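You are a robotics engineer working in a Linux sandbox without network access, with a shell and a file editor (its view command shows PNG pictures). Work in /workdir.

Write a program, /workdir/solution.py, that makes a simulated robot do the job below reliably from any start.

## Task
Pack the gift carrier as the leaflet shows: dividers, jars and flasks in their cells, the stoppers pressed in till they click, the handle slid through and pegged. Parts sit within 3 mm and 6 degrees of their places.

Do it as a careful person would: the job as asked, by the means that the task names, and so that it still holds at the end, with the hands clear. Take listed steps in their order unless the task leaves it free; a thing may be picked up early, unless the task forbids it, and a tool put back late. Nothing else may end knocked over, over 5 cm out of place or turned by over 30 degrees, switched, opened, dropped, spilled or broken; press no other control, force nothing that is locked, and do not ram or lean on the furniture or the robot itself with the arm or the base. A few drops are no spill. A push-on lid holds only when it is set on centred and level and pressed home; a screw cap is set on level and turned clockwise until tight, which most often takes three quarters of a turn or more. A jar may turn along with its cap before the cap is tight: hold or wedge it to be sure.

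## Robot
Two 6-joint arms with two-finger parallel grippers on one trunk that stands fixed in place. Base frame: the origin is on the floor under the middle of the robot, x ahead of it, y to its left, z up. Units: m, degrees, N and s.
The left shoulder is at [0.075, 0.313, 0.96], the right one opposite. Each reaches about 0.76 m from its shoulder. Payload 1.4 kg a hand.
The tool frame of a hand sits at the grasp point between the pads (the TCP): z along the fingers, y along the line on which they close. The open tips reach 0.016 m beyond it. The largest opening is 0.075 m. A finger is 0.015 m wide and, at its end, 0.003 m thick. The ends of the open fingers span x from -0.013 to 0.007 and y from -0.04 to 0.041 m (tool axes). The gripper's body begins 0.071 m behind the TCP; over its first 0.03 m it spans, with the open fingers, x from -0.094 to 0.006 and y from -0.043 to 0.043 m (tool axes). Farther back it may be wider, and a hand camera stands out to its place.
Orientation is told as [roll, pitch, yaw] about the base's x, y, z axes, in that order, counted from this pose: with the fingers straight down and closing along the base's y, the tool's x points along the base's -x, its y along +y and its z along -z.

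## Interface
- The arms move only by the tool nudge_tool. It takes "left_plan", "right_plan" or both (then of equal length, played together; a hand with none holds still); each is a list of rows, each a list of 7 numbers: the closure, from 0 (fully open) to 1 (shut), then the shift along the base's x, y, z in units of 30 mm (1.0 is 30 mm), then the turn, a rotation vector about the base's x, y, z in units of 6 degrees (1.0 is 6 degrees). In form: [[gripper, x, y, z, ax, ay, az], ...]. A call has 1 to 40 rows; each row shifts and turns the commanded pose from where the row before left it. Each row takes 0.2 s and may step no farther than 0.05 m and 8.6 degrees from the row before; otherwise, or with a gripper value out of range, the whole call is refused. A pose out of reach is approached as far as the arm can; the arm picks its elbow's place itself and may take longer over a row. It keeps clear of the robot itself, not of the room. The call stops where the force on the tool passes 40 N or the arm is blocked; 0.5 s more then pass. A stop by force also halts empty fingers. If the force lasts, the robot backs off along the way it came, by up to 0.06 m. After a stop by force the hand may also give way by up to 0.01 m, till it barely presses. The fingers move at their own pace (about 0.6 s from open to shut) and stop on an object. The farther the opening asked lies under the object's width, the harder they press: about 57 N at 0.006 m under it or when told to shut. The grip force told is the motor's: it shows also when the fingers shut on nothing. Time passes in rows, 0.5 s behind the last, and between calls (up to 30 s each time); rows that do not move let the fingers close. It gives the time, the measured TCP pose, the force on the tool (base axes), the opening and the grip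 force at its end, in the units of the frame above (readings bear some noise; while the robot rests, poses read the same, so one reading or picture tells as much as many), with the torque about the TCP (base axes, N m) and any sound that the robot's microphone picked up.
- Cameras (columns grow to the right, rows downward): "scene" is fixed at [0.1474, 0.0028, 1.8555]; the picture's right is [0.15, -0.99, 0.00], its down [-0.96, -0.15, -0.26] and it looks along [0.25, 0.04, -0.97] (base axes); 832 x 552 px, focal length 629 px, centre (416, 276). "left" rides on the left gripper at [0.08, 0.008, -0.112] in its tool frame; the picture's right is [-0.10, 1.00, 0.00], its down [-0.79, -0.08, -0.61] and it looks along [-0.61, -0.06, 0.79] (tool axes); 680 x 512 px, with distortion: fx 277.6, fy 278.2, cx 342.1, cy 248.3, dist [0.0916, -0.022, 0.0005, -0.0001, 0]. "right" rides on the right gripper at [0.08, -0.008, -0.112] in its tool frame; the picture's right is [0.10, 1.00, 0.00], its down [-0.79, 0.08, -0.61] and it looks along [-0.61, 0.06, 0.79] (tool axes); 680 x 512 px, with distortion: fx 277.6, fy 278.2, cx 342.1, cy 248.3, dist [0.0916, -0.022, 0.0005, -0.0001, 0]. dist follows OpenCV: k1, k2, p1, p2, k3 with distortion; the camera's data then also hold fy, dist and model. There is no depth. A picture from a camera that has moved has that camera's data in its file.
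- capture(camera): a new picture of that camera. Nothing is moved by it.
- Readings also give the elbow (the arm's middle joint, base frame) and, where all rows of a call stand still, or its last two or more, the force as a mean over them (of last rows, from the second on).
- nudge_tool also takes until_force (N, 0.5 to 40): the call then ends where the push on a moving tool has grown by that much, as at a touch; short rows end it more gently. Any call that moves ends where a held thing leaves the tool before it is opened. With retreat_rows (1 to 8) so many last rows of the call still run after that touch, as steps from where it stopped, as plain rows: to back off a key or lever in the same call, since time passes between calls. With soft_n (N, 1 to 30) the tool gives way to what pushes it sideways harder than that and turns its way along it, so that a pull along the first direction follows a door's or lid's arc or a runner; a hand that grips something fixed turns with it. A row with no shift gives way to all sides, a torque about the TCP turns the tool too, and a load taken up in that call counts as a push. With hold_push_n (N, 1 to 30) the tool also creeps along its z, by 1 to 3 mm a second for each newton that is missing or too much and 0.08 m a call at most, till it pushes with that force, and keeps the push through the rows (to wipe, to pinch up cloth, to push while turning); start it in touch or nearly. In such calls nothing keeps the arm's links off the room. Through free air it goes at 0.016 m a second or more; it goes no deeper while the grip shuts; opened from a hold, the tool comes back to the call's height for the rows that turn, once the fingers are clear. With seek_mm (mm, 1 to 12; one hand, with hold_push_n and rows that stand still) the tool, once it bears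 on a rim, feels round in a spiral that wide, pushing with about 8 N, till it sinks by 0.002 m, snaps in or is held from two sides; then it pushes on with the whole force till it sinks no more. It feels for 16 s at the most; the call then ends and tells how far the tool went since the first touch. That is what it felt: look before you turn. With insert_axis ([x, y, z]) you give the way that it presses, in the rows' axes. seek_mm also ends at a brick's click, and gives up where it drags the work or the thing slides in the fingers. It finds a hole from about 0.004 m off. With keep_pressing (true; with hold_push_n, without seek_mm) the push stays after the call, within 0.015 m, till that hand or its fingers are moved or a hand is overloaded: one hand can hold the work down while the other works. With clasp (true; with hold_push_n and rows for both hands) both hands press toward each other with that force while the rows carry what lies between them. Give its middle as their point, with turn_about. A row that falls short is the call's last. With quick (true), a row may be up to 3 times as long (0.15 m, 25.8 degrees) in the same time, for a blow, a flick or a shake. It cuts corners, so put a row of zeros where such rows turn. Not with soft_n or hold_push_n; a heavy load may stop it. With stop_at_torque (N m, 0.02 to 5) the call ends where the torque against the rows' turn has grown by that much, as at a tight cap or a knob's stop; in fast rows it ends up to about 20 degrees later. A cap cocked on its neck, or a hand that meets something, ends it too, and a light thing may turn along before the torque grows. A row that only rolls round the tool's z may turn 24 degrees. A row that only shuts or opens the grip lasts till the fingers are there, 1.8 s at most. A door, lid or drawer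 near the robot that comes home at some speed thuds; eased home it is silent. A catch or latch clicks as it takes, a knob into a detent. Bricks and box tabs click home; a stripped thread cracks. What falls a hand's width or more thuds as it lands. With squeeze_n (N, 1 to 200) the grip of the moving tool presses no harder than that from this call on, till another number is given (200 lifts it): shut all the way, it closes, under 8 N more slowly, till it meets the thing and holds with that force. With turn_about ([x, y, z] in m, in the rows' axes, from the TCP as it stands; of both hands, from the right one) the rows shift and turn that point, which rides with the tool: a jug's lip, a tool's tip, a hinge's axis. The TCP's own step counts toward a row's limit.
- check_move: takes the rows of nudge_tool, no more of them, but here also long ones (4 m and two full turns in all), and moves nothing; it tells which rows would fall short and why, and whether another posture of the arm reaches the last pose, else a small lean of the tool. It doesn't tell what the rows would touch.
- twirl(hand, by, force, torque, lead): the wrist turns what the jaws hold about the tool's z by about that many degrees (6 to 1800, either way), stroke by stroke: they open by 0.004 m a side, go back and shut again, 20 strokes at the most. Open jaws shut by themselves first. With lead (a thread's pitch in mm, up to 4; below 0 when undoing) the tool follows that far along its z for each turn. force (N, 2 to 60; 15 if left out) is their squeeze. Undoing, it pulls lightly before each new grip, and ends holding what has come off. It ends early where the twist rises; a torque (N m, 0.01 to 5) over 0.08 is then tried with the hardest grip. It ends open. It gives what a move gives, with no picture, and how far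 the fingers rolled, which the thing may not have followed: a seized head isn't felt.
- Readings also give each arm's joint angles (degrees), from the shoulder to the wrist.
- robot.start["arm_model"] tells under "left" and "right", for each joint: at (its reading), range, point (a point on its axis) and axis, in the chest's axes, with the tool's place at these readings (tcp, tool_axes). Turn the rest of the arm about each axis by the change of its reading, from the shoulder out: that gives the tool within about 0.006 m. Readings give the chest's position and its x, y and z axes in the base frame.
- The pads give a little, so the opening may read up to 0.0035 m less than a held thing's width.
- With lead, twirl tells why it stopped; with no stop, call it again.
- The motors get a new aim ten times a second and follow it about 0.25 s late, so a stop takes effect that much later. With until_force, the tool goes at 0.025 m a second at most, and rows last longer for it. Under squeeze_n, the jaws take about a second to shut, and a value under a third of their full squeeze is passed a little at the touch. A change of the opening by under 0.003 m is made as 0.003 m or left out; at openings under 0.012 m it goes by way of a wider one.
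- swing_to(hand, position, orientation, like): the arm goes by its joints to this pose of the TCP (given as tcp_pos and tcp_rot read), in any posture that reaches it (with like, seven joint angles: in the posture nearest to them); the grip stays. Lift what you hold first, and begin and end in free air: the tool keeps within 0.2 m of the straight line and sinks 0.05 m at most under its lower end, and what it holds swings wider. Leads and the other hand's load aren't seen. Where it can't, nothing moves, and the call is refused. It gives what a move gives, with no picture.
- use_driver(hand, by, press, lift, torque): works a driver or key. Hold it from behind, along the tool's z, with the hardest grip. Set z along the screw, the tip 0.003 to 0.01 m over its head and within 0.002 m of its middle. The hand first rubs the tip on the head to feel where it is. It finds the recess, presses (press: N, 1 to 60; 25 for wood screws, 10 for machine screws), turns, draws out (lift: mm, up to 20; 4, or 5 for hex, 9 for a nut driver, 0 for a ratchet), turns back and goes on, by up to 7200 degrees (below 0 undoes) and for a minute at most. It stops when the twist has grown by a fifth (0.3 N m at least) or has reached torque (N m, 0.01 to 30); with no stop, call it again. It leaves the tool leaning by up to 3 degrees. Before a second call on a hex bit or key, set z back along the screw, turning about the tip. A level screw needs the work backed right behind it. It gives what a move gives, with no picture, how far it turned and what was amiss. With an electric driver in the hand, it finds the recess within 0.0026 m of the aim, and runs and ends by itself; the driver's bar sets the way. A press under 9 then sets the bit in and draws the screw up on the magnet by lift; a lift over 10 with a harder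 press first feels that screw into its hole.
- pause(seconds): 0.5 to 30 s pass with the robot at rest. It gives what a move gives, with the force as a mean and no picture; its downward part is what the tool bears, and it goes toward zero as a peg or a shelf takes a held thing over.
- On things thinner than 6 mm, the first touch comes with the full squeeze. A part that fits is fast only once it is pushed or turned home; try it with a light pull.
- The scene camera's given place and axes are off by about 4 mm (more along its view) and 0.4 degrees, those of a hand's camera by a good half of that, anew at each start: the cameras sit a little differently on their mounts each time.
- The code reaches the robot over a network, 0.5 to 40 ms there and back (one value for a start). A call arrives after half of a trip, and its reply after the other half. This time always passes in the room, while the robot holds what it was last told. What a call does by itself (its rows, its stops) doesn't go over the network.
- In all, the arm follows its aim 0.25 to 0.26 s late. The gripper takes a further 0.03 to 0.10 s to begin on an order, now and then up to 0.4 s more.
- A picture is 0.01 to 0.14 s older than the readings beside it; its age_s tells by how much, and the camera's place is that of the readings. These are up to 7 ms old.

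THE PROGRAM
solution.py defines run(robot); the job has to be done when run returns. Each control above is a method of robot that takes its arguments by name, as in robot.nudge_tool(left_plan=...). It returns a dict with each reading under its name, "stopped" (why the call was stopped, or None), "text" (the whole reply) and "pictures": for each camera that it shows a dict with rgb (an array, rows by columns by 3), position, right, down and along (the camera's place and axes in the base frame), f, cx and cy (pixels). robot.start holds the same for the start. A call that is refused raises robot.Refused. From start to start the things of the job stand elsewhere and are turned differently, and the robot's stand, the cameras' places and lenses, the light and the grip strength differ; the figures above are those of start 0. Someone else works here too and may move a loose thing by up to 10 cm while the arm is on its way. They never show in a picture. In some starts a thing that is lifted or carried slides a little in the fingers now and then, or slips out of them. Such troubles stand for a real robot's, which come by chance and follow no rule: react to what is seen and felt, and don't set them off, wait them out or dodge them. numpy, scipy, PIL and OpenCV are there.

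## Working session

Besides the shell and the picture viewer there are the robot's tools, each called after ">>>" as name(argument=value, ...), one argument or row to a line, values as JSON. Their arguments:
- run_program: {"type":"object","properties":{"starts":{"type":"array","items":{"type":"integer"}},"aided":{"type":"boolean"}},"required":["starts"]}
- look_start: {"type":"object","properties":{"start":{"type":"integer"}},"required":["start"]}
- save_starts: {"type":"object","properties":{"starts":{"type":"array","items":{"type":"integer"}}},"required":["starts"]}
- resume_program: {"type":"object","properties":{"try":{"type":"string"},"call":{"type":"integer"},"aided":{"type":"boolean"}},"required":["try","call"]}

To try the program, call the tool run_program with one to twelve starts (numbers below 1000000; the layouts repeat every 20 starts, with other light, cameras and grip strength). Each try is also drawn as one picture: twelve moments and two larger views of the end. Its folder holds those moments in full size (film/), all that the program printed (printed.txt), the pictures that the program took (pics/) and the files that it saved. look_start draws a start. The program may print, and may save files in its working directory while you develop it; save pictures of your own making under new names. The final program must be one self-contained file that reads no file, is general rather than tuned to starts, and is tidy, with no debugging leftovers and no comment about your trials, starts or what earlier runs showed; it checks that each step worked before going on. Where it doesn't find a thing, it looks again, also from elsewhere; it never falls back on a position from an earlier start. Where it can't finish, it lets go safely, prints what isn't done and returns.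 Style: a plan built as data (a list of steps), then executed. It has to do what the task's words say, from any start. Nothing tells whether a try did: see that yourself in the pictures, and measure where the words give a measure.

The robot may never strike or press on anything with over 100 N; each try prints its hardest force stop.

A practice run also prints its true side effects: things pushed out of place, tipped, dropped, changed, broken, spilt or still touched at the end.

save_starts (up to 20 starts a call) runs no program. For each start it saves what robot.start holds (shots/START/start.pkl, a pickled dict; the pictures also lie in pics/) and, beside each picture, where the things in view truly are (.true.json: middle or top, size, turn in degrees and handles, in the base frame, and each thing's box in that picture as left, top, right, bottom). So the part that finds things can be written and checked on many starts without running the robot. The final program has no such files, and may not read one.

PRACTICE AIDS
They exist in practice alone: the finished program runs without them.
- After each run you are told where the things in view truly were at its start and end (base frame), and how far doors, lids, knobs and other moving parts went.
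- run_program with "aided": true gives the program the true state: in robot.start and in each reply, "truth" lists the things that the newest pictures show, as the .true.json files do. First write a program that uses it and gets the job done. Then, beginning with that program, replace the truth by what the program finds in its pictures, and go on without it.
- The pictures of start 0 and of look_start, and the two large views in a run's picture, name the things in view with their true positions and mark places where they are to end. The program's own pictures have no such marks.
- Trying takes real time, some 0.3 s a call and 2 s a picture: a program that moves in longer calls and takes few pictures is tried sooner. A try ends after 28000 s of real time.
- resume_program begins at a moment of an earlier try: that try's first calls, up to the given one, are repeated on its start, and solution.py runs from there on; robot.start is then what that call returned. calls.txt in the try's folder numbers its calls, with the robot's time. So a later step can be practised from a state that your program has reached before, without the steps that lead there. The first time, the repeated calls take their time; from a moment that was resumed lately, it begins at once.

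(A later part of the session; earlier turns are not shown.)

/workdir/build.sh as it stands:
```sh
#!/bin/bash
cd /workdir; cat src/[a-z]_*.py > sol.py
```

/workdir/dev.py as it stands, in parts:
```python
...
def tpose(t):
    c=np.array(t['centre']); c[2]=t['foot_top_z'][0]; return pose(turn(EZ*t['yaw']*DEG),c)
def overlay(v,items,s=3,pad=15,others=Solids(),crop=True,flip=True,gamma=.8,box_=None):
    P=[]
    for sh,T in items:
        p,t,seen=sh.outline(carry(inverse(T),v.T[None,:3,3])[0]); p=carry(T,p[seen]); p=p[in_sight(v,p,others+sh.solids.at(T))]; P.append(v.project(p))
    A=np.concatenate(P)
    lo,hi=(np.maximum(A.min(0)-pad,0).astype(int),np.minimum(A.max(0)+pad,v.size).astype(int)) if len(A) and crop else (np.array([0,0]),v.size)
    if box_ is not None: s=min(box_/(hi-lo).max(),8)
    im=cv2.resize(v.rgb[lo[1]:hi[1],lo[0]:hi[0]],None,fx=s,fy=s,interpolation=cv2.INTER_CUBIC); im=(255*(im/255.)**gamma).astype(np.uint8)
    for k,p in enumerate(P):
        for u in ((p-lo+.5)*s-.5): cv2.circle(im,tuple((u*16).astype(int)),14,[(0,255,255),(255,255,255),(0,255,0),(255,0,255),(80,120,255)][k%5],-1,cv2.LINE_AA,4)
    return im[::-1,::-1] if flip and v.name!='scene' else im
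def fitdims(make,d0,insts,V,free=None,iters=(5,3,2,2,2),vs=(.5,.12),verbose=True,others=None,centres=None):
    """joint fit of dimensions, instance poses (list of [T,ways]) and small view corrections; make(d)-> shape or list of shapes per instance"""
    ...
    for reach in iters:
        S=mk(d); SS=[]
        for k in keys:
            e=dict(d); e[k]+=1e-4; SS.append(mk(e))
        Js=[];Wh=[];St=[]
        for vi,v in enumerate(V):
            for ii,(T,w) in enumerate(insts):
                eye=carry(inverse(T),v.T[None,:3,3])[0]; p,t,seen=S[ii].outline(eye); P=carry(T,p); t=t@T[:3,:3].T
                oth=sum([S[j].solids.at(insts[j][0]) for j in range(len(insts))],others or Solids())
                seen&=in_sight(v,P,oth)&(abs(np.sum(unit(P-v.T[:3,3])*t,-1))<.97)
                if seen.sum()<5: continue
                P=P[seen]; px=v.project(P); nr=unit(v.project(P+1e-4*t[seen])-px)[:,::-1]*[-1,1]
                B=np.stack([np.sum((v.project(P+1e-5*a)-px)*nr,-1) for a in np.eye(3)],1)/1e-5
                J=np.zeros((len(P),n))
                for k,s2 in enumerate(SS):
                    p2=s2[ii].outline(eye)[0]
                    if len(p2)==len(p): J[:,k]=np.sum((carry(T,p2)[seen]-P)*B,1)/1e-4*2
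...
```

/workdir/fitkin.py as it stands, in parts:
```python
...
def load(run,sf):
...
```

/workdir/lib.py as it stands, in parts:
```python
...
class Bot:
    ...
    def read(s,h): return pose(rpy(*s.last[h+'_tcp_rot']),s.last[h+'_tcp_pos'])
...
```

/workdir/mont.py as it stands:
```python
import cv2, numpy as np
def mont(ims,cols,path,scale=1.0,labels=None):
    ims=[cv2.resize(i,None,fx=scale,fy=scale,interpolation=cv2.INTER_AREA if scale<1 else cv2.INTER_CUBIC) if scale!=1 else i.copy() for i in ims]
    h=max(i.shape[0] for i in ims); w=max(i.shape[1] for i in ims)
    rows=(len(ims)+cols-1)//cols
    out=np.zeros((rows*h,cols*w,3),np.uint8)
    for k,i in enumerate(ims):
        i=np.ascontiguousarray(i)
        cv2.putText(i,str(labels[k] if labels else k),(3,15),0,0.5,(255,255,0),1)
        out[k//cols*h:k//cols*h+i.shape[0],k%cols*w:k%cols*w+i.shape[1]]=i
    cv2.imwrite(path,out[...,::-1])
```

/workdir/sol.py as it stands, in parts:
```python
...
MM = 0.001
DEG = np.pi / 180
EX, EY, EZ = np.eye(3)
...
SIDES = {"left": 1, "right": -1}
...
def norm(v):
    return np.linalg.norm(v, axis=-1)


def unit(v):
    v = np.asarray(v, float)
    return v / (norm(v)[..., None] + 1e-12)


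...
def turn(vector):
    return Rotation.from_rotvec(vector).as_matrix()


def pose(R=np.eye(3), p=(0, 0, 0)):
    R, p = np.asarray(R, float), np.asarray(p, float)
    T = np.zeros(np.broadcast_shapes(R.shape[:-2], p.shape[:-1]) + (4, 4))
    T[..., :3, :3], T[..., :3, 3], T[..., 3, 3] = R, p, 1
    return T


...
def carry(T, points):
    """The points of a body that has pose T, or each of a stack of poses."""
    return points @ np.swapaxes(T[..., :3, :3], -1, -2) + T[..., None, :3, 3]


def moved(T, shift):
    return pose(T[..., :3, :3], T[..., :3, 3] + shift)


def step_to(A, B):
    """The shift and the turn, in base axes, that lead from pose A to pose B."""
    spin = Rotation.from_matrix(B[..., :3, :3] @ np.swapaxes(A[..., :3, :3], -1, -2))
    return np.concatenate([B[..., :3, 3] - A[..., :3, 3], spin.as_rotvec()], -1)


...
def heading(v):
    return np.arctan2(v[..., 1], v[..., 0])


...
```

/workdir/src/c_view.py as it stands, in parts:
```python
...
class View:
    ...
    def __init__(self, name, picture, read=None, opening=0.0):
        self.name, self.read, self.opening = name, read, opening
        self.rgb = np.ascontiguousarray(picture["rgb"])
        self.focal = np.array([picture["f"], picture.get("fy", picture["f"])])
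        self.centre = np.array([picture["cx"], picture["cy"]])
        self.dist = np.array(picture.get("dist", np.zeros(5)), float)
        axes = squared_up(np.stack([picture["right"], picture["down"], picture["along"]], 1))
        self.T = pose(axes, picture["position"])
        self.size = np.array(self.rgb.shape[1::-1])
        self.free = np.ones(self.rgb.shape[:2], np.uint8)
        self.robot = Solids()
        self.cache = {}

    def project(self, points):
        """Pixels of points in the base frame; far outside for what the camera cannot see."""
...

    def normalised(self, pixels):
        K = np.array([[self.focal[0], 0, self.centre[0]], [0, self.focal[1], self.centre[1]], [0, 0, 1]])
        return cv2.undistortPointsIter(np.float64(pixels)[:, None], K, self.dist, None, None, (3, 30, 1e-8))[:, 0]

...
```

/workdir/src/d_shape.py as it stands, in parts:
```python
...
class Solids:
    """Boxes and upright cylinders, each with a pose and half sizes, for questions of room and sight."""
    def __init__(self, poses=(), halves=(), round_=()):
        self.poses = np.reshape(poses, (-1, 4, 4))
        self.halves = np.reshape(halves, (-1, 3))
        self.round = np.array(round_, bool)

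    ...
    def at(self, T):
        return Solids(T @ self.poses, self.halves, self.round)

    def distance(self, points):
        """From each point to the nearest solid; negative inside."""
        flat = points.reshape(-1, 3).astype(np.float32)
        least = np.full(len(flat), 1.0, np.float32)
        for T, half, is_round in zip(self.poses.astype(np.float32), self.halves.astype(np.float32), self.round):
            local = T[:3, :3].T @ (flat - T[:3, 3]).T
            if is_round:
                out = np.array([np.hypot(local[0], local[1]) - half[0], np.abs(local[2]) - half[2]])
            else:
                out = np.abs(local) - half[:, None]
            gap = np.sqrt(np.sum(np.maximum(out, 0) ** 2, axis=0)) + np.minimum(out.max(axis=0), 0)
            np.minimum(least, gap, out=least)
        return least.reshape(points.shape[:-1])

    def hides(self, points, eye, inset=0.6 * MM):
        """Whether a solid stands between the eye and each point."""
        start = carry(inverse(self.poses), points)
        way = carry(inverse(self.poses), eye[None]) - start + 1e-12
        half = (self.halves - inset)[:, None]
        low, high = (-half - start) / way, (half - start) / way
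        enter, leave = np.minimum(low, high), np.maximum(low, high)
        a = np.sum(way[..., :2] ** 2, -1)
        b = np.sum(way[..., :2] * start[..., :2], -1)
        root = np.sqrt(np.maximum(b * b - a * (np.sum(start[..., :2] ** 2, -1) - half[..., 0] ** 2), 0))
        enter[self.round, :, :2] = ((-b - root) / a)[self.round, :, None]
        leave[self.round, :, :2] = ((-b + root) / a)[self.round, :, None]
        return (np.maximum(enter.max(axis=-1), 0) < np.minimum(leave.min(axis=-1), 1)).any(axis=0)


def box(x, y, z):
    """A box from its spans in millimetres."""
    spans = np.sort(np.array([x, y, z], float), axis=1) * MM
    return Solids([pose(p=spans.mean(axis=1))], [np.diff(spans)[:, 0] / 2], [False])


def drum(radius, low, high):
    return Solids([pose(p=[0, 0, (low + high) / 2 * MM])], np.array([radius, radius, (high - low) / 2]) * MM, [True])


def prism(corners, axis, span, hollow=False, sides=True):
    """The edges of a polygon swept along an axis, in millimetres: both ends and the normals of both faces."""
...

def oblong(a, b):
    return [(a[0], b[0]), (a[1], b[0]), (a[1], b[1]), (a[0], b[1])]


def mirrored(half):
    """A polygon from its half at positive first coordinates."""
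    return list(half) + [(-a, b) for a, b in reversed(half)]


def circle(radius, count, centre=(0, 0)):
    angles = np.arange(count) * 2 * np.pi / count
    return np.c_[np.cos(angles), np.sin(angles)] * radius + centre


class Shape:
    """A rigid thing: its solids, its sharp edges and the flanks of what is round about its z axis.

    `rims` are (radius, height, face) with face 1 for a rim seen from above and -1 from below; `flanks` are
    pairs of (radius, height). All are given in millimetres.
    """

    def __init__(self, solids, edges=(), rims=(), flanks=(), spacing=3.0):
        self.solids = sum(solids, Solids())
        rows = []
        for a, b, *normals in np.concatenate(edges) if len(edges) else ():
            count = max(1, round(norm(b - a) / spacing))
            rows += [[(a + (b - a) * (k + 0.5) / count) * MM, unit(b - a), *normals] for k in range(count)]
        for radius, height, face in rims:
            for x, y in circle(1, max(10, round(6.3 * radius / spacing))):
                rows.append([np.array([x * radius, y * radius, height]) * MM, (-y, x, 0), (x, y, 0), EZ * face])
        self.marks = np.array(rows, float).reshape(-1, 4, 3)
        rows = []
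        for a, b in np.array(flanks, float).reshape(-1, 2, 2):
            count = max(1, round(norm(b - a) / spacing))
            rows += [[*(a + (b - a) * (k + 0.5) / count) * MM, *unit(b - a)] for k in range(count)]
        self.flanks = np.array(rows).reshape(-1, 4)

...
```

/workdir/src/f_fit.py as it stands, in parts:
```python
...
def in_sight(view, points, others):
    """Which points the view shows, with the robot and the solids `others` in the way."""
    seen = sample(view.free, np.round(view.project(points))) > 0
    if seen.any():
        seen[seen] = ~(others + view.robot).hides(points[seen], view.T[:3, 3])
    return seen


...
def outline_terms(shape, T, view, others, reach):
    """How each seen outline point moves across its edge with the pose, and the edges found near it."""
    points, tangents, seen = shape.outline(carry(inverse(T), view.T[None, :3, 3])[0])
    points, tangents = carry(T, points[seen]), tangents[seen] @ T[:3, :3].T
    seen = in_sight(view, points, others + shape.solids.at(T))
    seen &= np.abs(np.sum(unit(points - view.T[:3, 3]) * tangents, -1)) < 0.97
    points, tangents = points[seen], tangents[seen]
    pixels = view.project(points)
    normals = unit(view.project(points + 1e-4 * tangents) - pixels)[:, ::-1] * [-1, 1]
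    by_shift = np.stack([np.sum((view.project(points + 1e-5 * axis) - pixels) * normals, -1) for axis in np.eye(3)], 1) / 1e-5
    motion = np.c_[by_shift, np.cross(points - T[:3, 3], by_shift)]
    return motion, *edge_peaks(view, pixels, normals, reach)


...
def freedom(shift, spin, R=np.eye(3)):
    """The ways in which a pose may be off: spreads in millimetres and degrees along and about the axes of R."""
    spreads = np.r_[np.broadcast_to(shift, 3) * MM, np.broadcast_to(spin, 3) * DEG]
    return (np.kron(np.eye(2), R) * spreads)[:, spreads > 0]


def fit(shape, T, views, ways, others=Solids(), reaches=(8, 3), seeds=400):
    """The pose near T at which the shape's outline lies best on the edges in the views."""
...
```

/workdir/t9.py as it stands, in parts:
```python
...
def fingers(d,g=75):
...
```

```bash
cd /workdir && python - <<'E'
s=open('src/d_shape.py').read()
a=s.index('    def distance(self, points):'); b=s.index('    def hides(')
s=s[:a]+'''    def gap(self, points, radii=0.0, most=0.03):
        """From each ball to the nearest solid, up to `most`; negative inside."""
        flat = np.ascontiguousarray(points.reshape(-1, 3).T, np.float32)
        radii = np.broadcast_to(np.float32(radii), points.shape[:-1]).ravel()
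        least = np.full(len(radii), most, np.float32)
        low, high = flat - (radii + most), flat + (radii + most)
        extents = (np.abs(self.poses[:, :3, :3]) @ self.halves[..., None])[..., 0]
        starts, ends = np.float32(self.poses[:, :3, 3] - extents), np.float32(self.poses[:, :3, 3] + extents)
        within = (starts < high.max(axis=1, initial=-9)) & (ends > low.min(axis=1, initial=9))
        for k in np.flatnonzero(within.all(axis=1)):
            near = np.flatnonzero((low[2] < ends[k, 2]) & (low[1] < ends[k, 1]) & (high[1] > starts[k, 1])
                                  & (low[0] < ends[k, 0]) & (high[0] > starts[k, 0]))
            T, half = np.float32(self.poses[k]), np.float32(self.halves[k])
            local = T[:3, :3].T @ (flat[:, near] - T[:3, 3:])
            if self.round[k]:
                out = np.array([np.hypot(local[0], local[1]) - half[0], np.abs(local[2]) - half[2]])
            else:
                out = np.abs(local) - half[:, None]
            gap = np.sqrt(np.sum(np.maximum(out, 0) ** 2, axis=0)) + np.minimum(out.max(axis=0), 0)
            least[near] = np.minimum(least[near], gap - radii[near])
        return least.reshape(points.shape[:-1])

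    def skins(self, spacing):
        """Points on the surface of each solid."""
        skins = []
        for T, half, is_round in zip(self.poses, self.halves, self.round):
            x, y, z = (np.linspace(-h, h, int(2 * h / spacing) + 2) for h in half)
            if is_round:
                points = np.array([(*p, h) for p in circle(half[0], int(6.3 * half[0] / spacing) + 8) for h in z])
            else:
                points = np.array(list(itertools.product(x, y, z)))
                points = points[(np.abs(points) == half).any(axis=1)]
            skins.append(carry(T, points))
        return skins

'''+s[b:]
s=s.replace('''def drum(radius, low, high):
    return Solids([pose(p=[0, 0, (low + high) / 2 * MM])], np.array([radius, radius, (high - low) / 2]) * MM, [True])
''','''def drum(radius, low, high, x=0):
    return Solids([pose(p=[x * MM, 0, (low + high) / 2 * MM])], np.array([radius, radius, (high - low) / 2]) * MM, [True])


def rod(a, b, radius):
    z = unit(b - a)
    x = unit(np.cross(z, np.eye(3)[np.argmin(np.abs(z))]))
    return Solids([pose(np.c_[x, np.cross(z, x), z], (a + b) / 2)], [radius, radius, norm(b - a) / 2], [True])
''')
s=s.replace('''def oblong(a, b):''','''def block(x, y, z):
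    return prism(oblong(x, y), 2, z)


def hole(radius, x, y, height):
    """The edge of a round hole in a level face."""
    return prism(circle(radius, 12, (x, y)), 2, (height, height), hollow=True, sides=False)[12:]


def oblong(a, b):''')
open('src/d_shape.py','w').write(s)
s=open('src/c_view.py').read()
s=s.replace("        self.robot = Solids()\n","").replace("        self.cache = {}","        self.free[[0, 1, -2, -1]] = self.free[:, [0, 1, -2, -1]] = 0\n        self.cache = {}")
s=s.replace('''    def normalised(''','''    def cover(self, pieces):
        """Marks what convex pieces of the robot, given as sets of points, take up in the picture."""
        covered = np.zeros_like(self.free)
        for points in pieces:
            points = points[(points - self.T[:3, 3]) @ self.T[:3, 2] > 0.01]
            if len(points):
                cv2.fillConvexPoly(covered, cv2.convexHull(np.round(self.project(points)).astype(np.int32)), 1)
        self.free[cv2.dilate(covered, np.ones((7, 7))) > 0] = 0

    def normalised(''')
open('src/c_view.py','w').write(s)
s=open('src/f_fit.py').read()
s=s.replace("(others + view.robot).hides","others.hides")
open('src/f_fit.py','w').write(s)
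E
cat > src/e_parts.py <<'E'
# ---------------------------------------------------------------- the things of the job
# Each has its origin in the middle of its underside as it stands in the carrier, and x along its length.

def carrier_shape():
    solids, edges = [box((-104, 104), (-71.5, 71.5), (0, 6))], []
    for s in (1, -1):
        end, side = (s * 104, s * 96), (s * 71.5, s * 63.5)
        solids += [box((-104, 104), side, (0, 50)), box(end, (-71.5, 71.5), (0, 50)), box(end, (-20, 20), (0, 140.3)),
                   box(end, (-20, 20), (159.7, 172)), box(end, (7.7, 20), (140, 160)), box(end, (-20, -7.7), (140, 160))]
        edges += [prism(oblong((-104, 104), (0, 50)), 1, side),
                  prism(mirrored([(63.5, 0), (63.5, 50), (20, 50), (20, 172)]), 0, end),
                  prism(oblong((-7.7, 7.7), (140.3, 159.7)), 0, end, hollow=True)]
    return Shape(solids, edges, spacing=5)


def divider_shape(half_outline):
    length = max(x for x, _ in half_outline)
    return Shape([box((-length, length), (-1.5, 1.5), (0, 56))], [prism(mirrored(half_outline), 1, (-1.5, 1.5))], spacing=4)


def handle_shape():
    edges = [block((-128, 128), (-7, 7), (0, 18)), hole(3.6, -116, 0, 18), hole(3.6, 116, 0, 18)]
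    for s in (1, -1):
        edges.append(prism(oblong((-4, 4), (3, 15)), 0, (s * 134, s * 134), sides=False)[(4 if s > 0 else 0):][:4])
        edges.append([[(s * 128, y * 7, 9 + z * 9), (s * 134, y * 4, 9 + z * 6), (s, 2 * y, 0), (s, 0, 2 * z)]
                      for y in (1, -1) for z in (1, -1)])
    return Shape([box((-128, 128), (-7, 7), (0, 18)), box((-134, 134), (-4, 4), (3, 15))], edges, spacing=4)


def board_shape(width, depth, fittings, holes):
    blocks = [((-width / 2, width / 2), (-depth / 2, depth / 2), (-10, 0))] + fittings
    return Shape([box(*b) for b in blocks], [block(*b) for b in blocks] + [hole(*h) for h in holes], spacing=8)


CARRIER = carrier_shape()
LONG_DIVIDER = divider_shape([(90.5, 0), (95.5, 5), (95.5, 56), (36.5, 56), (34.4, 51), (34.4, 28),
                              (30.6, 28), (30.6, 51), (28.5, 56)])
SHORT_DIVIDER = divider_shape([(1.9, 28), (1.9, 5), (4, 0), (58, 0), (63, 5), (63, 53.5), (60.5, 56)])
HANDLE = handle_shape()
JAR = Shape([drum(28, 0, 74), drum(23, 74, 96)], rims=[(23, 95.4, 1), (23, 81, -1), (25.5, 3, -1)],
            flanks=[((23, 82), (23, 95)), ((25.5, 5), (25.5, 66)), ((25.5, 67), (20.5, 78))])
FLASK = Shape([drum(28, 0, 58), drum(22, 58, 68), drum(16.5, 68, 78), drum(12, 78, 115)],
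              rims=[(13, 76, 1), (25.5, 3, -1)],
              flanks=[((25.5, 5), (25.5, 52)), ((25, 54), (13, 76)), ((11.7, 83), (12, 113)), ((27.5, 57), (13, 80))])
STOPPER = Shape([drum(12.5, 13, 27), drum(7.5, 0, 13)], rims=[(12.3, 26.4, 1), (12.5, 13, -1), (6.8, 0.3, -1)],
                flanks=[((12.5, 13.5), (12.5, 26)), ((7.5, 2), (7.5, 13))], spacing=2)
PEG = Shape([drum(7, 24, 40), drum(3.2, 0, 24)], rims=[(6.8, 39.6, 1), (6.8, 24.2, -1), (1.8, 0, -1)],
            flanks=[((7, 25), (7, 39)), ((3.2, 5), (3.2, 24)), ((1.8, 0), (3.2, 5))], spacing=1.5)
GLASS_BOARD = board_shape(270, 270, [((-110, 110), (-115, -85), (0, 14))], [(8.3, x, -100, 14) for x in (-88, 0, 88)])
CARD_BOARD = board_shape(
    280, 268,
    [((-x, x), (y + s * 2, y + s * 7), (0, 10)) for x, y in ((78, 112), (56, 62), (56, 14)) for s in (1, -1)]
    + [((x - 6, x + 6), (-58, -18), (0, 8)) for x in (-80, 80)] + [((-70, 70), (-114, -84), (0, 26))],
    [(3.7, x, -99, 26) for x in (-35, 35)])


# ---------------------------------------------------------------- the hand

OPEN = 75 * MM
FINGER = np.array([(16, 6, -5, 2.5), (0, 6.7, -20, 4.6), (-13, 7.4, -32, 7), (-35, 8, -53, 15.5),
                   (-47, 8.6, -80, 20.5), (-55, 9, -86, 24), (-72, 10, -86, 24)])


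def hand_solids(side):
    """The hand without its fingers: plate, plug, motor, and the camera on its rod."""
    y = 8 * SIDES[side]
    return (box((-94, 10), (-43, 43), (-86, -62)) + box((-94, -72), (-20, 20), (-108, -86)) + drum(29, -200, -86, x=-44)
            + box((-16, 75), (y - 4, y + 4), (-127, -119)) + box((72, 98), (y - 10, y + 10), (-134, -106)))


def finger_pieces(opening):
    """Both fingers as convex sets of points; FINGER lists height, front, back and thickness."""
    rings = np.array([[(x, y, z) for x in (front, back) for y in (0, thick)] for z, front, back, thick in FINGER]) * MM
    pieces = [np.concatenate(np.linspace(a, b, 3)) for a, b in zip(rings, rings[1:])]
    return [(piece + EY * opening / 2) * [1, s, 1] for piece in pieces for s in (1, -1)]


def finger_balls():
    rows = []
    for z in (14, 10, 5, 0, -6, -13, -21, -30, -40, -50, -60):
        front, back, thick = (np.interp(-z, -FINGER[:, 0], FINGER[:, k]) for k in (1, 2, 3))
        count = int((front - back - thick) / max(0.8 * thick, 6)) + 2
        rows += [(x, thick / 2, z, thick / 2) for x in np.linspace(back + thick / 2, front - thick / 2, count)]
    return np.array(rows)


FINGER_BALLS = finger_balls()


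def hand_balls(side, opening):
    """Balls that fill the hand, as middles and radii; the farther from the tips, the more they allow for error."""
    finger = FINGER_BALLS + [0, opening / 2 / MM, 0, 0]
    y = 8 * SIDES[side]
    rows = np.array([*finger, *finger * [1, -1, 1, 1],
                     *[(x, s, -74, 13) for x in np.linspace(-83, -1, 6) for s in np.linspace(-32, 32, 5)],
                     *[(x, s, z, 4) for x in (-91, 7) for s in (-40, 40) for z in (-66, -82)],
                     *[(-44, 0, z, 30) for z in range(-100, -190, -20)], (-83, -10, -98, 13), (-83, 10, -98, 13),
                     *[(x, y, -123, 5) for x in range(-8, 75, 11)], (85, y, -120, 15)])
    rows[:, 3] += 0.025 * norm(rows[:, :3] - [0, 0, 16])
    return rows[:, :3] * MM, rows[:, 3] * MM


def finger_outline(opening):
    """The edges by which a hand's camera sees its own open fingers."""
    corners = np.array([(6.2, 0, 15.35), (6.2, 2.8, 15.35), (7.4, 6.85, -13.1), (8.5, 21.25, -50.6),
                        (-5.4, 0, 15.35), (-28.6, 0, -15.6)]) + EY * opening / 2 / MM
    edges = [[corners[a] * [1, s, 1], corners[b] * [1, s, 1], EX, EX] for a, b in ((0, 1), (1, 2), (2, 3), (4, 5)) for s in (1, -1)]
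    return Shape([], [edges], spacing=1.2)


E
./build.sh; cat > t10.py <<'E'
from dev import *
ch,V,pts,TT=pickle.load(open('cal16b.pkl','rb'))
for v in V: v.T=moved(v.T,[0,0,.0012])
def sh(n): return [s for k,s in(('gift',CARRIER),('long',LONG_DIVIDER),('short',SHORT_DIVIDER),('carrier h',HANDLE),('jar',JAR),('brandy',FLASK),('stopper',STOPPER),('peg',PEG)) if k in n][0]
def tp(t):
    if t['tilt']==0: return tpose(t)
    a=(t['yaw']-90)*DEG; z=np.array([np.cos(a),np.sin(a),0]); return pose(np.stack([np.cross(EZ,z),EZ,z],1),np.array(t['centre'])-.02*z)
I=[[sh(t['name']),tp(t),t['name']] for t in TT]+[[CARD_BOARD,tpose(TT[1])@pose(p=[0,-.112,0]),'cb'],[GLASS_BOARD,tpose(TT[6])@pose(p=[0,-.0845,0]),'gb']]
for k,it in enumerate(I):
    oth=sum([j[0].solids.at(j[1]) for j in I if j is not it],Solids())
    c=it[1][:3,3]; vs=[v for v in V[:54] if norm(v.T[:3,3]-c)<.42 and in_sight(v,c[None],Solids())[0]]
    t=time.time(); m=fit(it[0],it[1],vs,freedom(2,[2,2,0 if len(it[0].flanks) else 2],it[1][:3,:3]),oth)
    print(it[2][:14],len(vs),step_to(it[1],m.T)*U,'%.2f'%m.score,m.count,'%.2fs'%(time.time()-t)); it[1]=m.T
pickle.dump([(i[2],i[1]) for i in I],open('inst16.pkl','wb'))
al=sum([j[0].solids.at(j[1]) for j in I],Solids())
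mont([overlay(V[i],[(j[0],j[1]) for j in I],others=al,s=2.5,crop=False)[480:] for i in(16,40,51)],1,'v/a.png')
E
python t10.py
```

```text
gift carrier 24 [-0.1   0.08 -0.15  0.02  0.05 -0.  ] 0.77 8160 0.62s
long card divi 11 [-0.65  0.16 -0.03 -0.09 -0.65  0.16] 0.81 1193 0.11s
carrier handle 10 [-1.01 -0.05 -0.16  0.08 -0.39  0.21] 0.67 1494 0.07s
small ajvar ja 12 [-0.18  0.37  0.04 -0.06  0.63  0.  ] 0.61 734 0.10s
brandy flask 9 [ 1.31 -0.58 -1.45 -0.25  0.1   0.  ] 0.69 191 0.06s
small plum but 8 [ 0.85 -2.45  0.57 -1.88  0.44  0.  ] 0.66 387 0.04s
brandy flask 9 [ 0.17 -0.89 -0.24 -0.61  0.67  0.  ] 0.68 160 0.03s
small apricot  8 [-0.69  0.99 -0.18  0.33  1.23 -0.  ] 0.60 419 0.04s
brandy flask 13 [ 1.39  0.15 -0.92  0.04 -0.66  0.  ] 0.69 282 0.06s
short card div 9 [-1.46  0.31 -0.3  -0.05  0.29  0.17] 0.71 894 0.05s
handle peg 12 [-1.    0.8  -0.25 -0.33  0.23  0.13] 0.59 873 0.10s
short card div 11 [-1.5   0.31 -0.19 -0.05  0.39  0.18] 0.72 1102 0.06s
handle peg 12 [-1.57  0.78 -0.13  0.21 -0.01  0.18] 0.63 689 0.05s
flask stopper 5 [ 2.08 -0.09 -0.11 -1.29 -0.65 -0.  ] 0.63 362 0.02s
flask stopper 8 [ 1.12 -0.3   0.41 -2.   -0.09  0.  ] 0.72 507 0.03s
flask stopper 10 [ 0.44  0.17  0.41 -1.25  0.87  0.  ] 0.69 619 0.04s
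cb 11 [-0.85 -0.3  -0.55 -0.1   0.19  0.28] 0.63 2542 0.17s
gb 8 [ 0.88  0.17 -0.54 -0.13 -0.03 -0.15] 0.68 1009 0.06s
```

View /workdir/v/a.png

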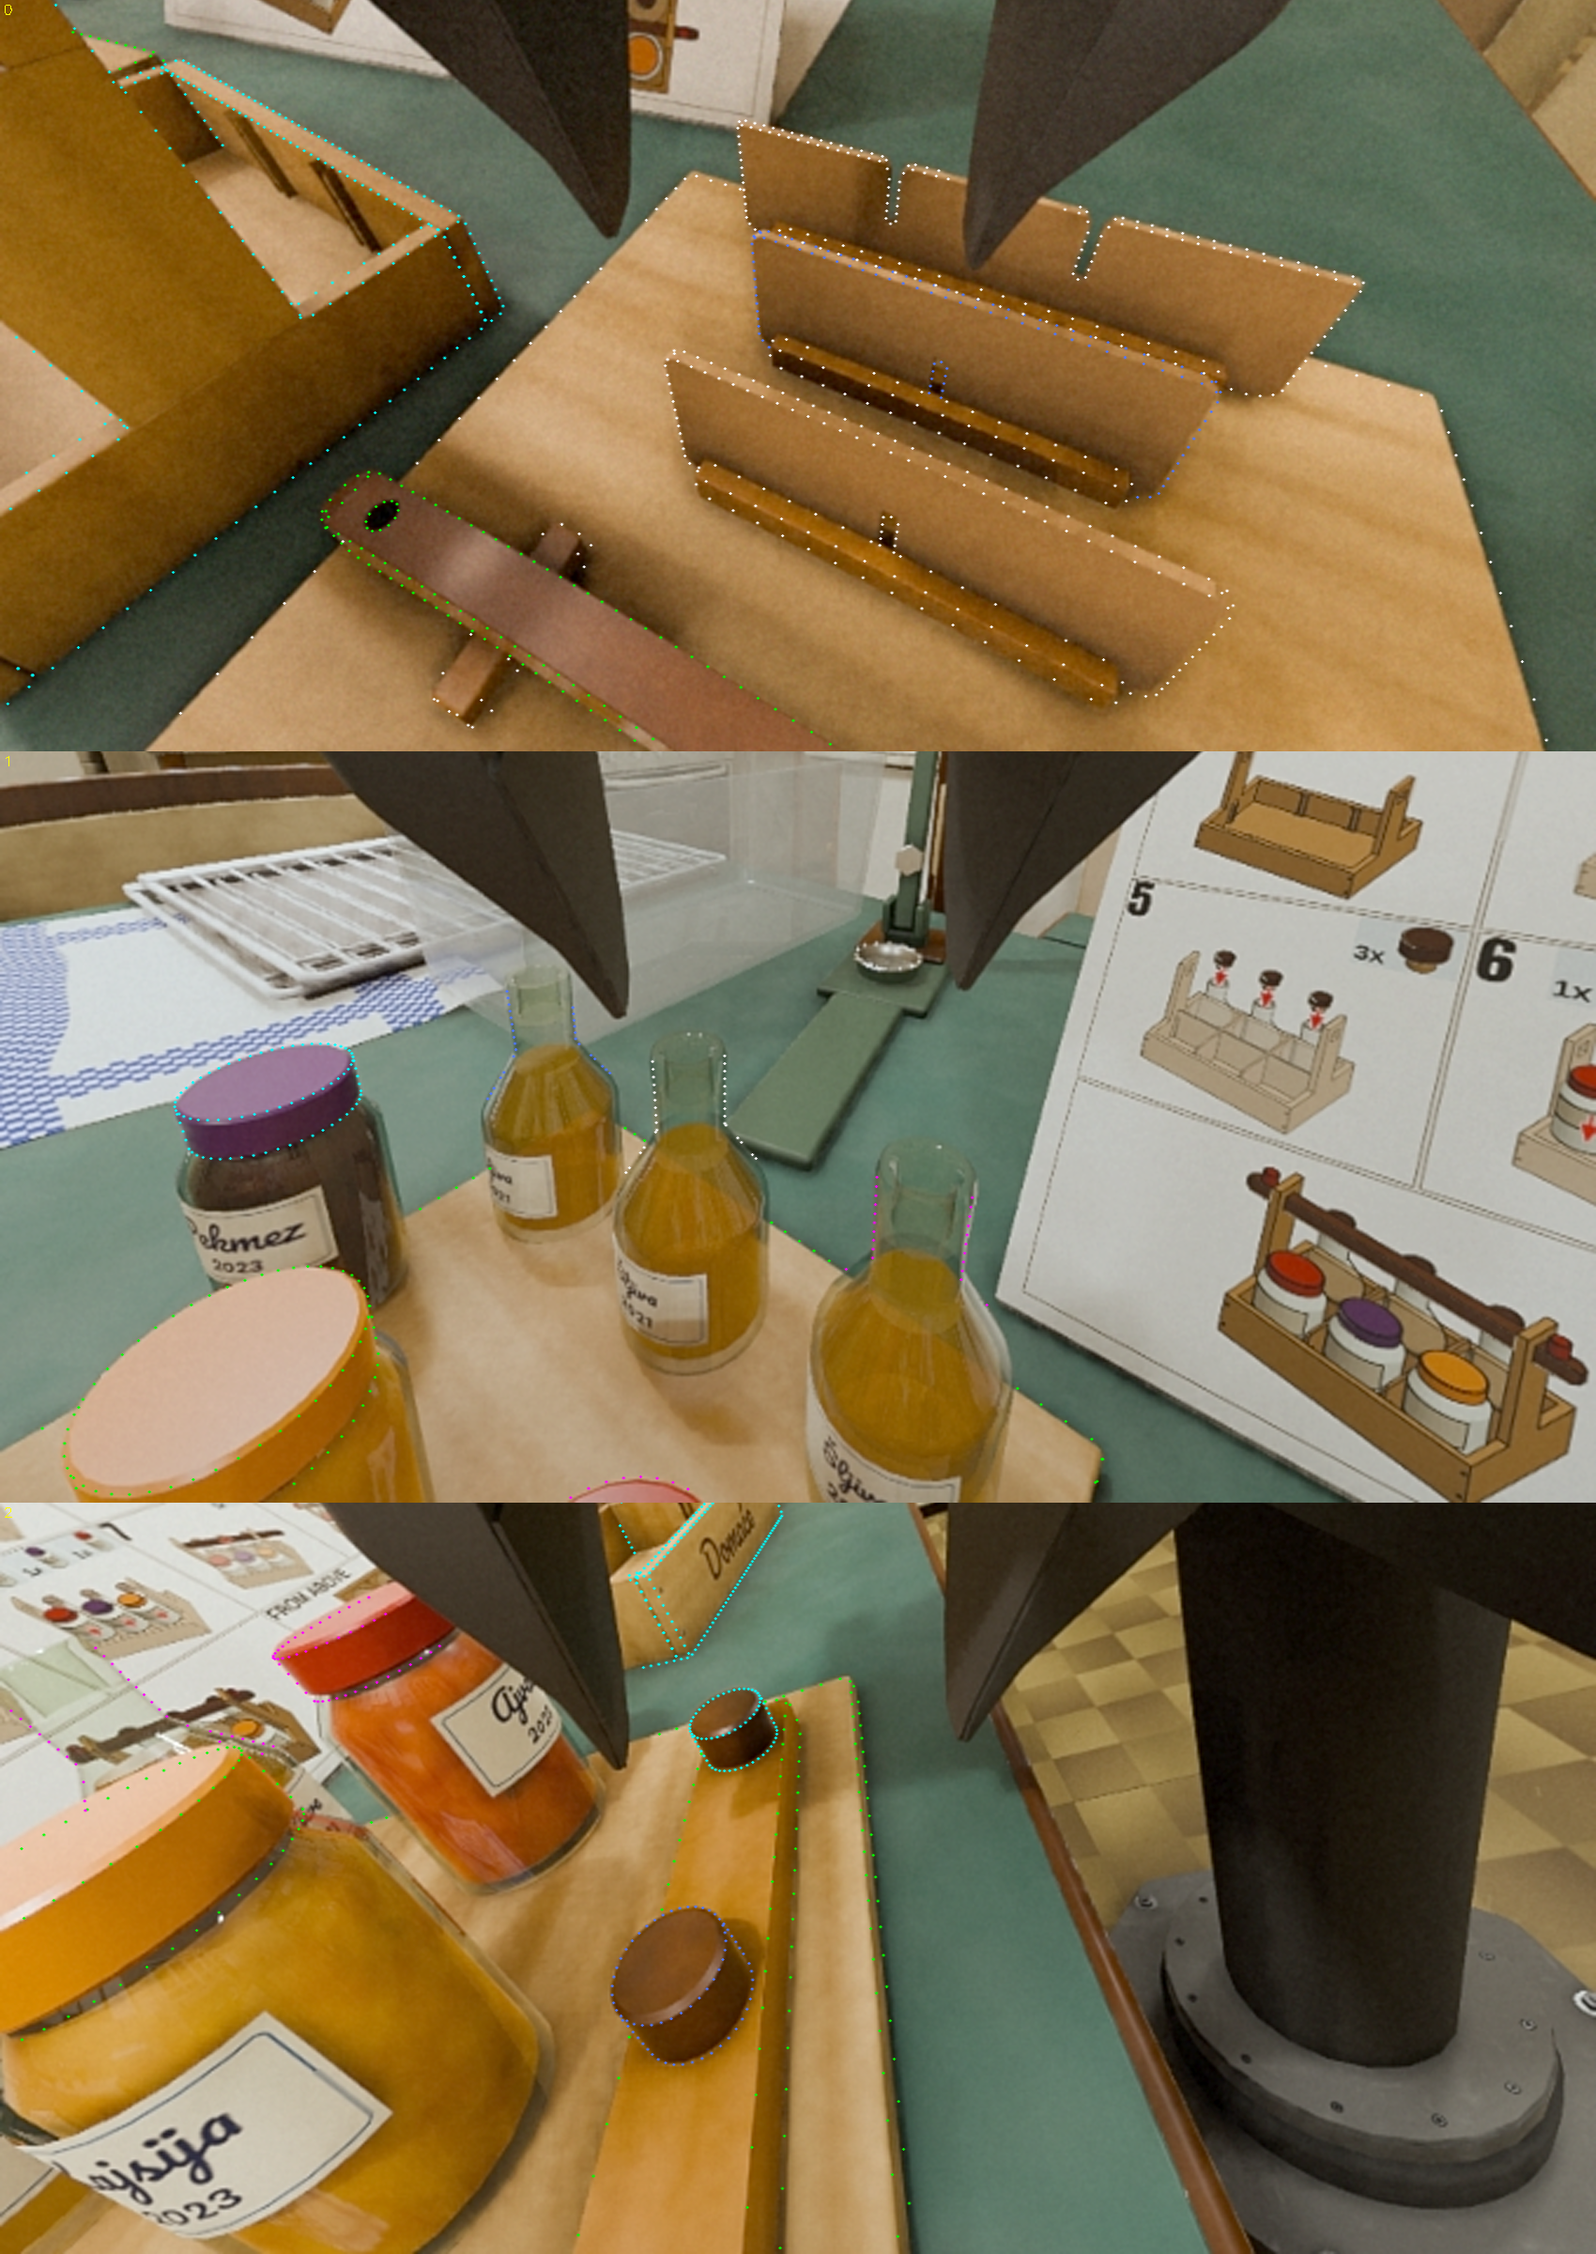

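```bash
cd /workdir && python - <<'E'
s=open('src/d_shape.py').read()
s=s.replace("def __init__(self, solids, edges=(), rims=(), flanks=(), spacing=3.0):\n        self.solids = sum(solids, Solids())","def __init__(self, solids, edges=(), rims=(), flanks=(), spacing=3.0, opaque=None):\n        self.solids = sum(solids, Solids())\n        self.opaque = sum(opaque or solids, Solids())")
s=s.replace("pairs of (radius, height). All are given in millimetres.","pairs of (radius, height). All are given in millimetres. Glassware names what is `opaque` in it.")
open('src/d_shape.py','w').write(s)
s=open('src/f_fit.py').read()
s=s.replace("others + shape.solids.at(T)","others + shape.opaque.at(T)")
open('src/f_fit.py','w').write(s)
s=open('dev.py').read()
s=s.replace("sh.solids.at(T)","sh.opaque.at(T)").replace("S[j].solids.at","S[j].opaque.at")
open('dev.py','w').write(s)
E
./build.sh; cat > t11.py <<'E'
from dev import *
ch,V,pts,TT=pickle.load(open('cal16b.pkl','rb'))
for v in V: v.T=moved(v.T,[0,0,.0012])
I=pickle.load(open('inst16.pkl','rb'))
def sh(n): return [s for k,s in(('gift',CARRIER),('long',LONG_DIVIDER),('short',SHORT_DIVIDER),('carrier h',HANDLE),('jar',JAR),('brandy',FLASK),('stopper',STOPPER),('peg',PEG),('cb',CARD_BOARD),('gb',GLASS_BOARD)) if k in n][0]
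def do(key,make,d,ways,dist=.36,**k):
    ins=[T for n,T in I if key in n]
    if ways[2]==0: ins=[pose(turn(EZ*heading(T[:3,0])),[*T[:2,3],round(T[2,3]*100)/100-.0005]) for T in ins]
    oth=sum([sh(n).solids.at(T) for n,T in I if key not in n],Solids())
    vs=[v for v in V[1:54] if any(norm(v.T[:3,3]-T[:3,3])<dist and in_sight(v,T[None,:3,3],Solids())[0] for T in ins)]
    print(key,len(vs)); d,Ts=fitdims(make,d,[(T,freedom([1,1,ways[2]],ways[3:],T[:3,:3])) for T in ins],vs,others=oth,vs=(.15,.04),iters=(3,2,2,2),**k)
    return [(make(d),T) for T in Ts],oth
jar=lambda d:Shape([drum(24.8,3,66),drum(19.5,66,81),drum(22.6,81.5,95)],rims=[(d['r'],d['top'],1),(d['r'],d['lb'],-1),(d['rb'],d['zb'],-1)],flanks=[((d['r'],82),(d['r'],95)),((d['rc'],5),(d['rc'],66)),((d['s0'],68),(d['s1'],77)),((d['g'],8),(d['g'],66))],spacing=2.137)
J,oj=do('jar',jar,dict(r=23,top=95.4,lb=81,rb=24.5,zb=3,rc=25.5,s0=25,s1=21,g=28),(1,1,0,0,0,0))
fl=lambda d:Shape([drum(24.5,4,53),drum(18,53,64),drum(12,64,75)],rims=[(d['r'],d['top'],1),(d['rb'],d['zb'],-1),(d['rl'],d['zl'],1)],flanks=[((d['rc'],5),(d['rc'],52)),((d['c0'],55),(d['c1'],75)),((d['n0'],84),(d['n1'],112)),((d['g0'],58),(d['g1'],79)),((d['g'],8),(d['g'],54)),((d['b'],101),(d['b'],113))],spacing=2.137)
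F,of=do('brandy',fl,dict(r=13,top=76,rb=24.5,zb=3,rl=12,zl=114.5,rc=25.5,c0=24.5,c1=13.5,n0=11.7,n1=12,g0=27,g1=13.5,g=28,b=8),(1,1,0,0,0,0))
st=lambda d:Shape([drum(12,13.5,26),drum(7,0,13)],rims=[(d['r'],d['top'],1),(d['r2'],d['lb'],-1),(d['rb'],.3,-1)],flanks=[((d['r2'],13.5),(d['r2'],26)),((d['p'],2),(d['p'],13))],spacing=1.137)
S,os_=do('stopper',st,dict(r=12.3,top=26.4,r2=12.5,lb=13,rb=6.8,p=7.5),(1,1,1,0,0,0))
pg=lambda d:Shape([drum(6.7,24.5,39.5),drum(3,4,24)],rims=[(d['r'],39.6,1),(d['r2'],d['lb'],-1),(1.8,d['z'],-1)],flanks=[((d['r3'],25),(d['r3'],39)),((d['p'],5),(d['p'],24)),((d['t'],.5),(d['p'],4.5))],spacing=1.137)
do('peg',pg,dict(r=6.8,r2=6.8,lb=24.2,z=0,r3=7,p=3.2,t=1.9),(1,1,1,1,1,0))
cb=lambda d:board_shape(d['w'],d['d'],[((-x,x),(y+s*d['g0'],y+s*d['g1']),(0,d['h'])) for x,y in((d['x1'],d['y1']),(d['x2'],d['y2']),(d['x2'],d['y3'])) for s in(1,-1)]+[((x-d['rw'],x+d['rw']),(d['ry0'],d['ry1']),(0,8)) for x in(-d['rx'],d['rx'])]+[((-d['px'],d['px']),(d['py']-d['pw'],d['py']+d['pw']),(0,d['ph']))],[(3.7,x,d['py'],d['ph']) for x in(-d['hx'],d['hx'])])
do('cb',cb,dict(w=280.1,d=268.1,g0=2,g1=7,h=10,x1=78.1,y1=112,x2=56.1,y2=62,y3=14,rw=5.1,ry0=-58,ry1=-18,rx=81,px=70.1,py=-99,pw=15,ph=26,hx=35),(1,1,.5,.2,.2,.3),dist=.45)
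gb=lambda d:board_shape(d['w'],d['d'],[((-d['px'],d['px']),(d['py']-d['pw'],d['py']+d['pw']),(0,d['ph']))],[(d['r'],x,d['py'],d['ph']) for x in(-d['hx'],0,d['hx'])])
do('gb',gb,dict(w=270.1,d=270.1,px=110.1,py=-100,pw=15,ph=14,hx=88,r=8.3),(1,1,.5,.2,.2,.3),dist=.45)
def car(d):
    solids,edges=[box((-104,104),(-71,71),(0,5))],[]
    for s in(1,-1):
        end,side=(s*d['L'],s*d['l']),(s*d['W'],s*d['w'])
        solids+=[box((-104,104),side,(0,d['h'])),box(end,(-71,71),(0,d['h'])),box(end,(-20,20),(0,140.3)),box(end,(-20,20),(159.7,172)),box(end,(7.7,20),(140,160)),box(end,(-20,-7.7),(140,160))]
        edges+=[prism(oblong((-d['L'],d['L']),(0,d['h'])),1,side),prism(mirrored([(d['w'],0),(d['w'],d['h']),(d['pw'],d['h']),(d['pw'],d['H'])]),0,end),prism(oblong((-d['ww'],d['ww']),(d['w0'],d['w1'])),0,end,hollow=True)]
    edges.append(prism(oblong((-96,96),(-63.5,63.5)),2,(d['f'],d['f']),True,False)[4:])
    return Shape(solids,edges,spacing=4.137)
do('gift',car,dict(L=104,l=96,W=71.5,w=63.5,h=50,pw=20,H=172,ww=7.7,w0=140.3,w1=159.7,f=6),(1,1,0,0,0,.2))
mont([overlay(V[i],J+F+S,others=sum([s.opaque.at(T) for s,T in J+F],Solids()),s=2.5,crop=False)[480:] for i in(40,43)],1,'v/a.png')
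E
python t11.py
```

```text
jar 14
score 0.58 n 5283 r=22.90(0.02) top=95.83(0.08) lb=83.00(0.09) rb=22.92(0.16) zb=2.15(0.20) rc=25.55(0.02) s0=26.55(0.16) s1=20.92(0.18) g=27.86(0.02)
brandy 12
score 0.61 n 5698 r=12.91(0.04) top=75.59(0.12) rb=22.91(0.15) zb=-0.43(0.26) rl=12.05(0.05) zl=115.64(0.11) rc=24.60(0.04) c0=23.53(0.12) c1=12.97(0.11) n0=11.75(0.07) n1=12.68(0.07) g0=26.22(0.12) g1=14.11(0.12) g=27.93(0.03) b=8.08(0.05)
stopper 10
score 0.76 n 2375 r=12.35(0.02) top=25.89(0.32) r2=12.20(0.03) lb=12.93(0.32) rb=6.67(0.21) p=7.31(0.22)
peg 12
score 0.70 n 2008 r=6.90(0.05) r2=5.79(0.05) lb=24.57(0.06) z=0.61(0.08) r3=6.84(0.03) p=3.04(0.02) t=1.96(0.10)
cb 12
score 0.72 n 2644 w=279.35(0.17) d=269.97(0.18) g0=2.34(0.06) g1=7.80(0.04) h=11.58(0.10) x1=79.60(0.21) y1=110.19(0.10) x2=54.82(0.12) y2=60.25(0.09) y3=12.15(0.09) rw=4.77(0.08) ry0=-59.83(0.15) ry1=-20.17(0.21) rx=79.99(0.09) px=69.70(0.10) py=-100.03(0.09) pw=14.92(0.04) ph=25.99(0.09) hx=34.99(0.08)
gb 10
score 0.73 n 1355 w=269.54(0.15) d=269.59(0.21) px=109.88(0.11) py=-99.84(0.11) pw=14.80(0.04) ph=13.49(0.11) hx=87.96(0.18) r=8.10(0.12)
gift 15
score 0.77 n 7652 L=104.27(0.04) l=96.43(0.04) W=71.55(0.04) w=63.78(0.04) h=49.20(0.08) pw=19.88(0.03) H=172.26(0.07) ww=7.84(0.08) w0=140.25(0.12) w1=159.59(0.13) f=4.94(0.10)
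```

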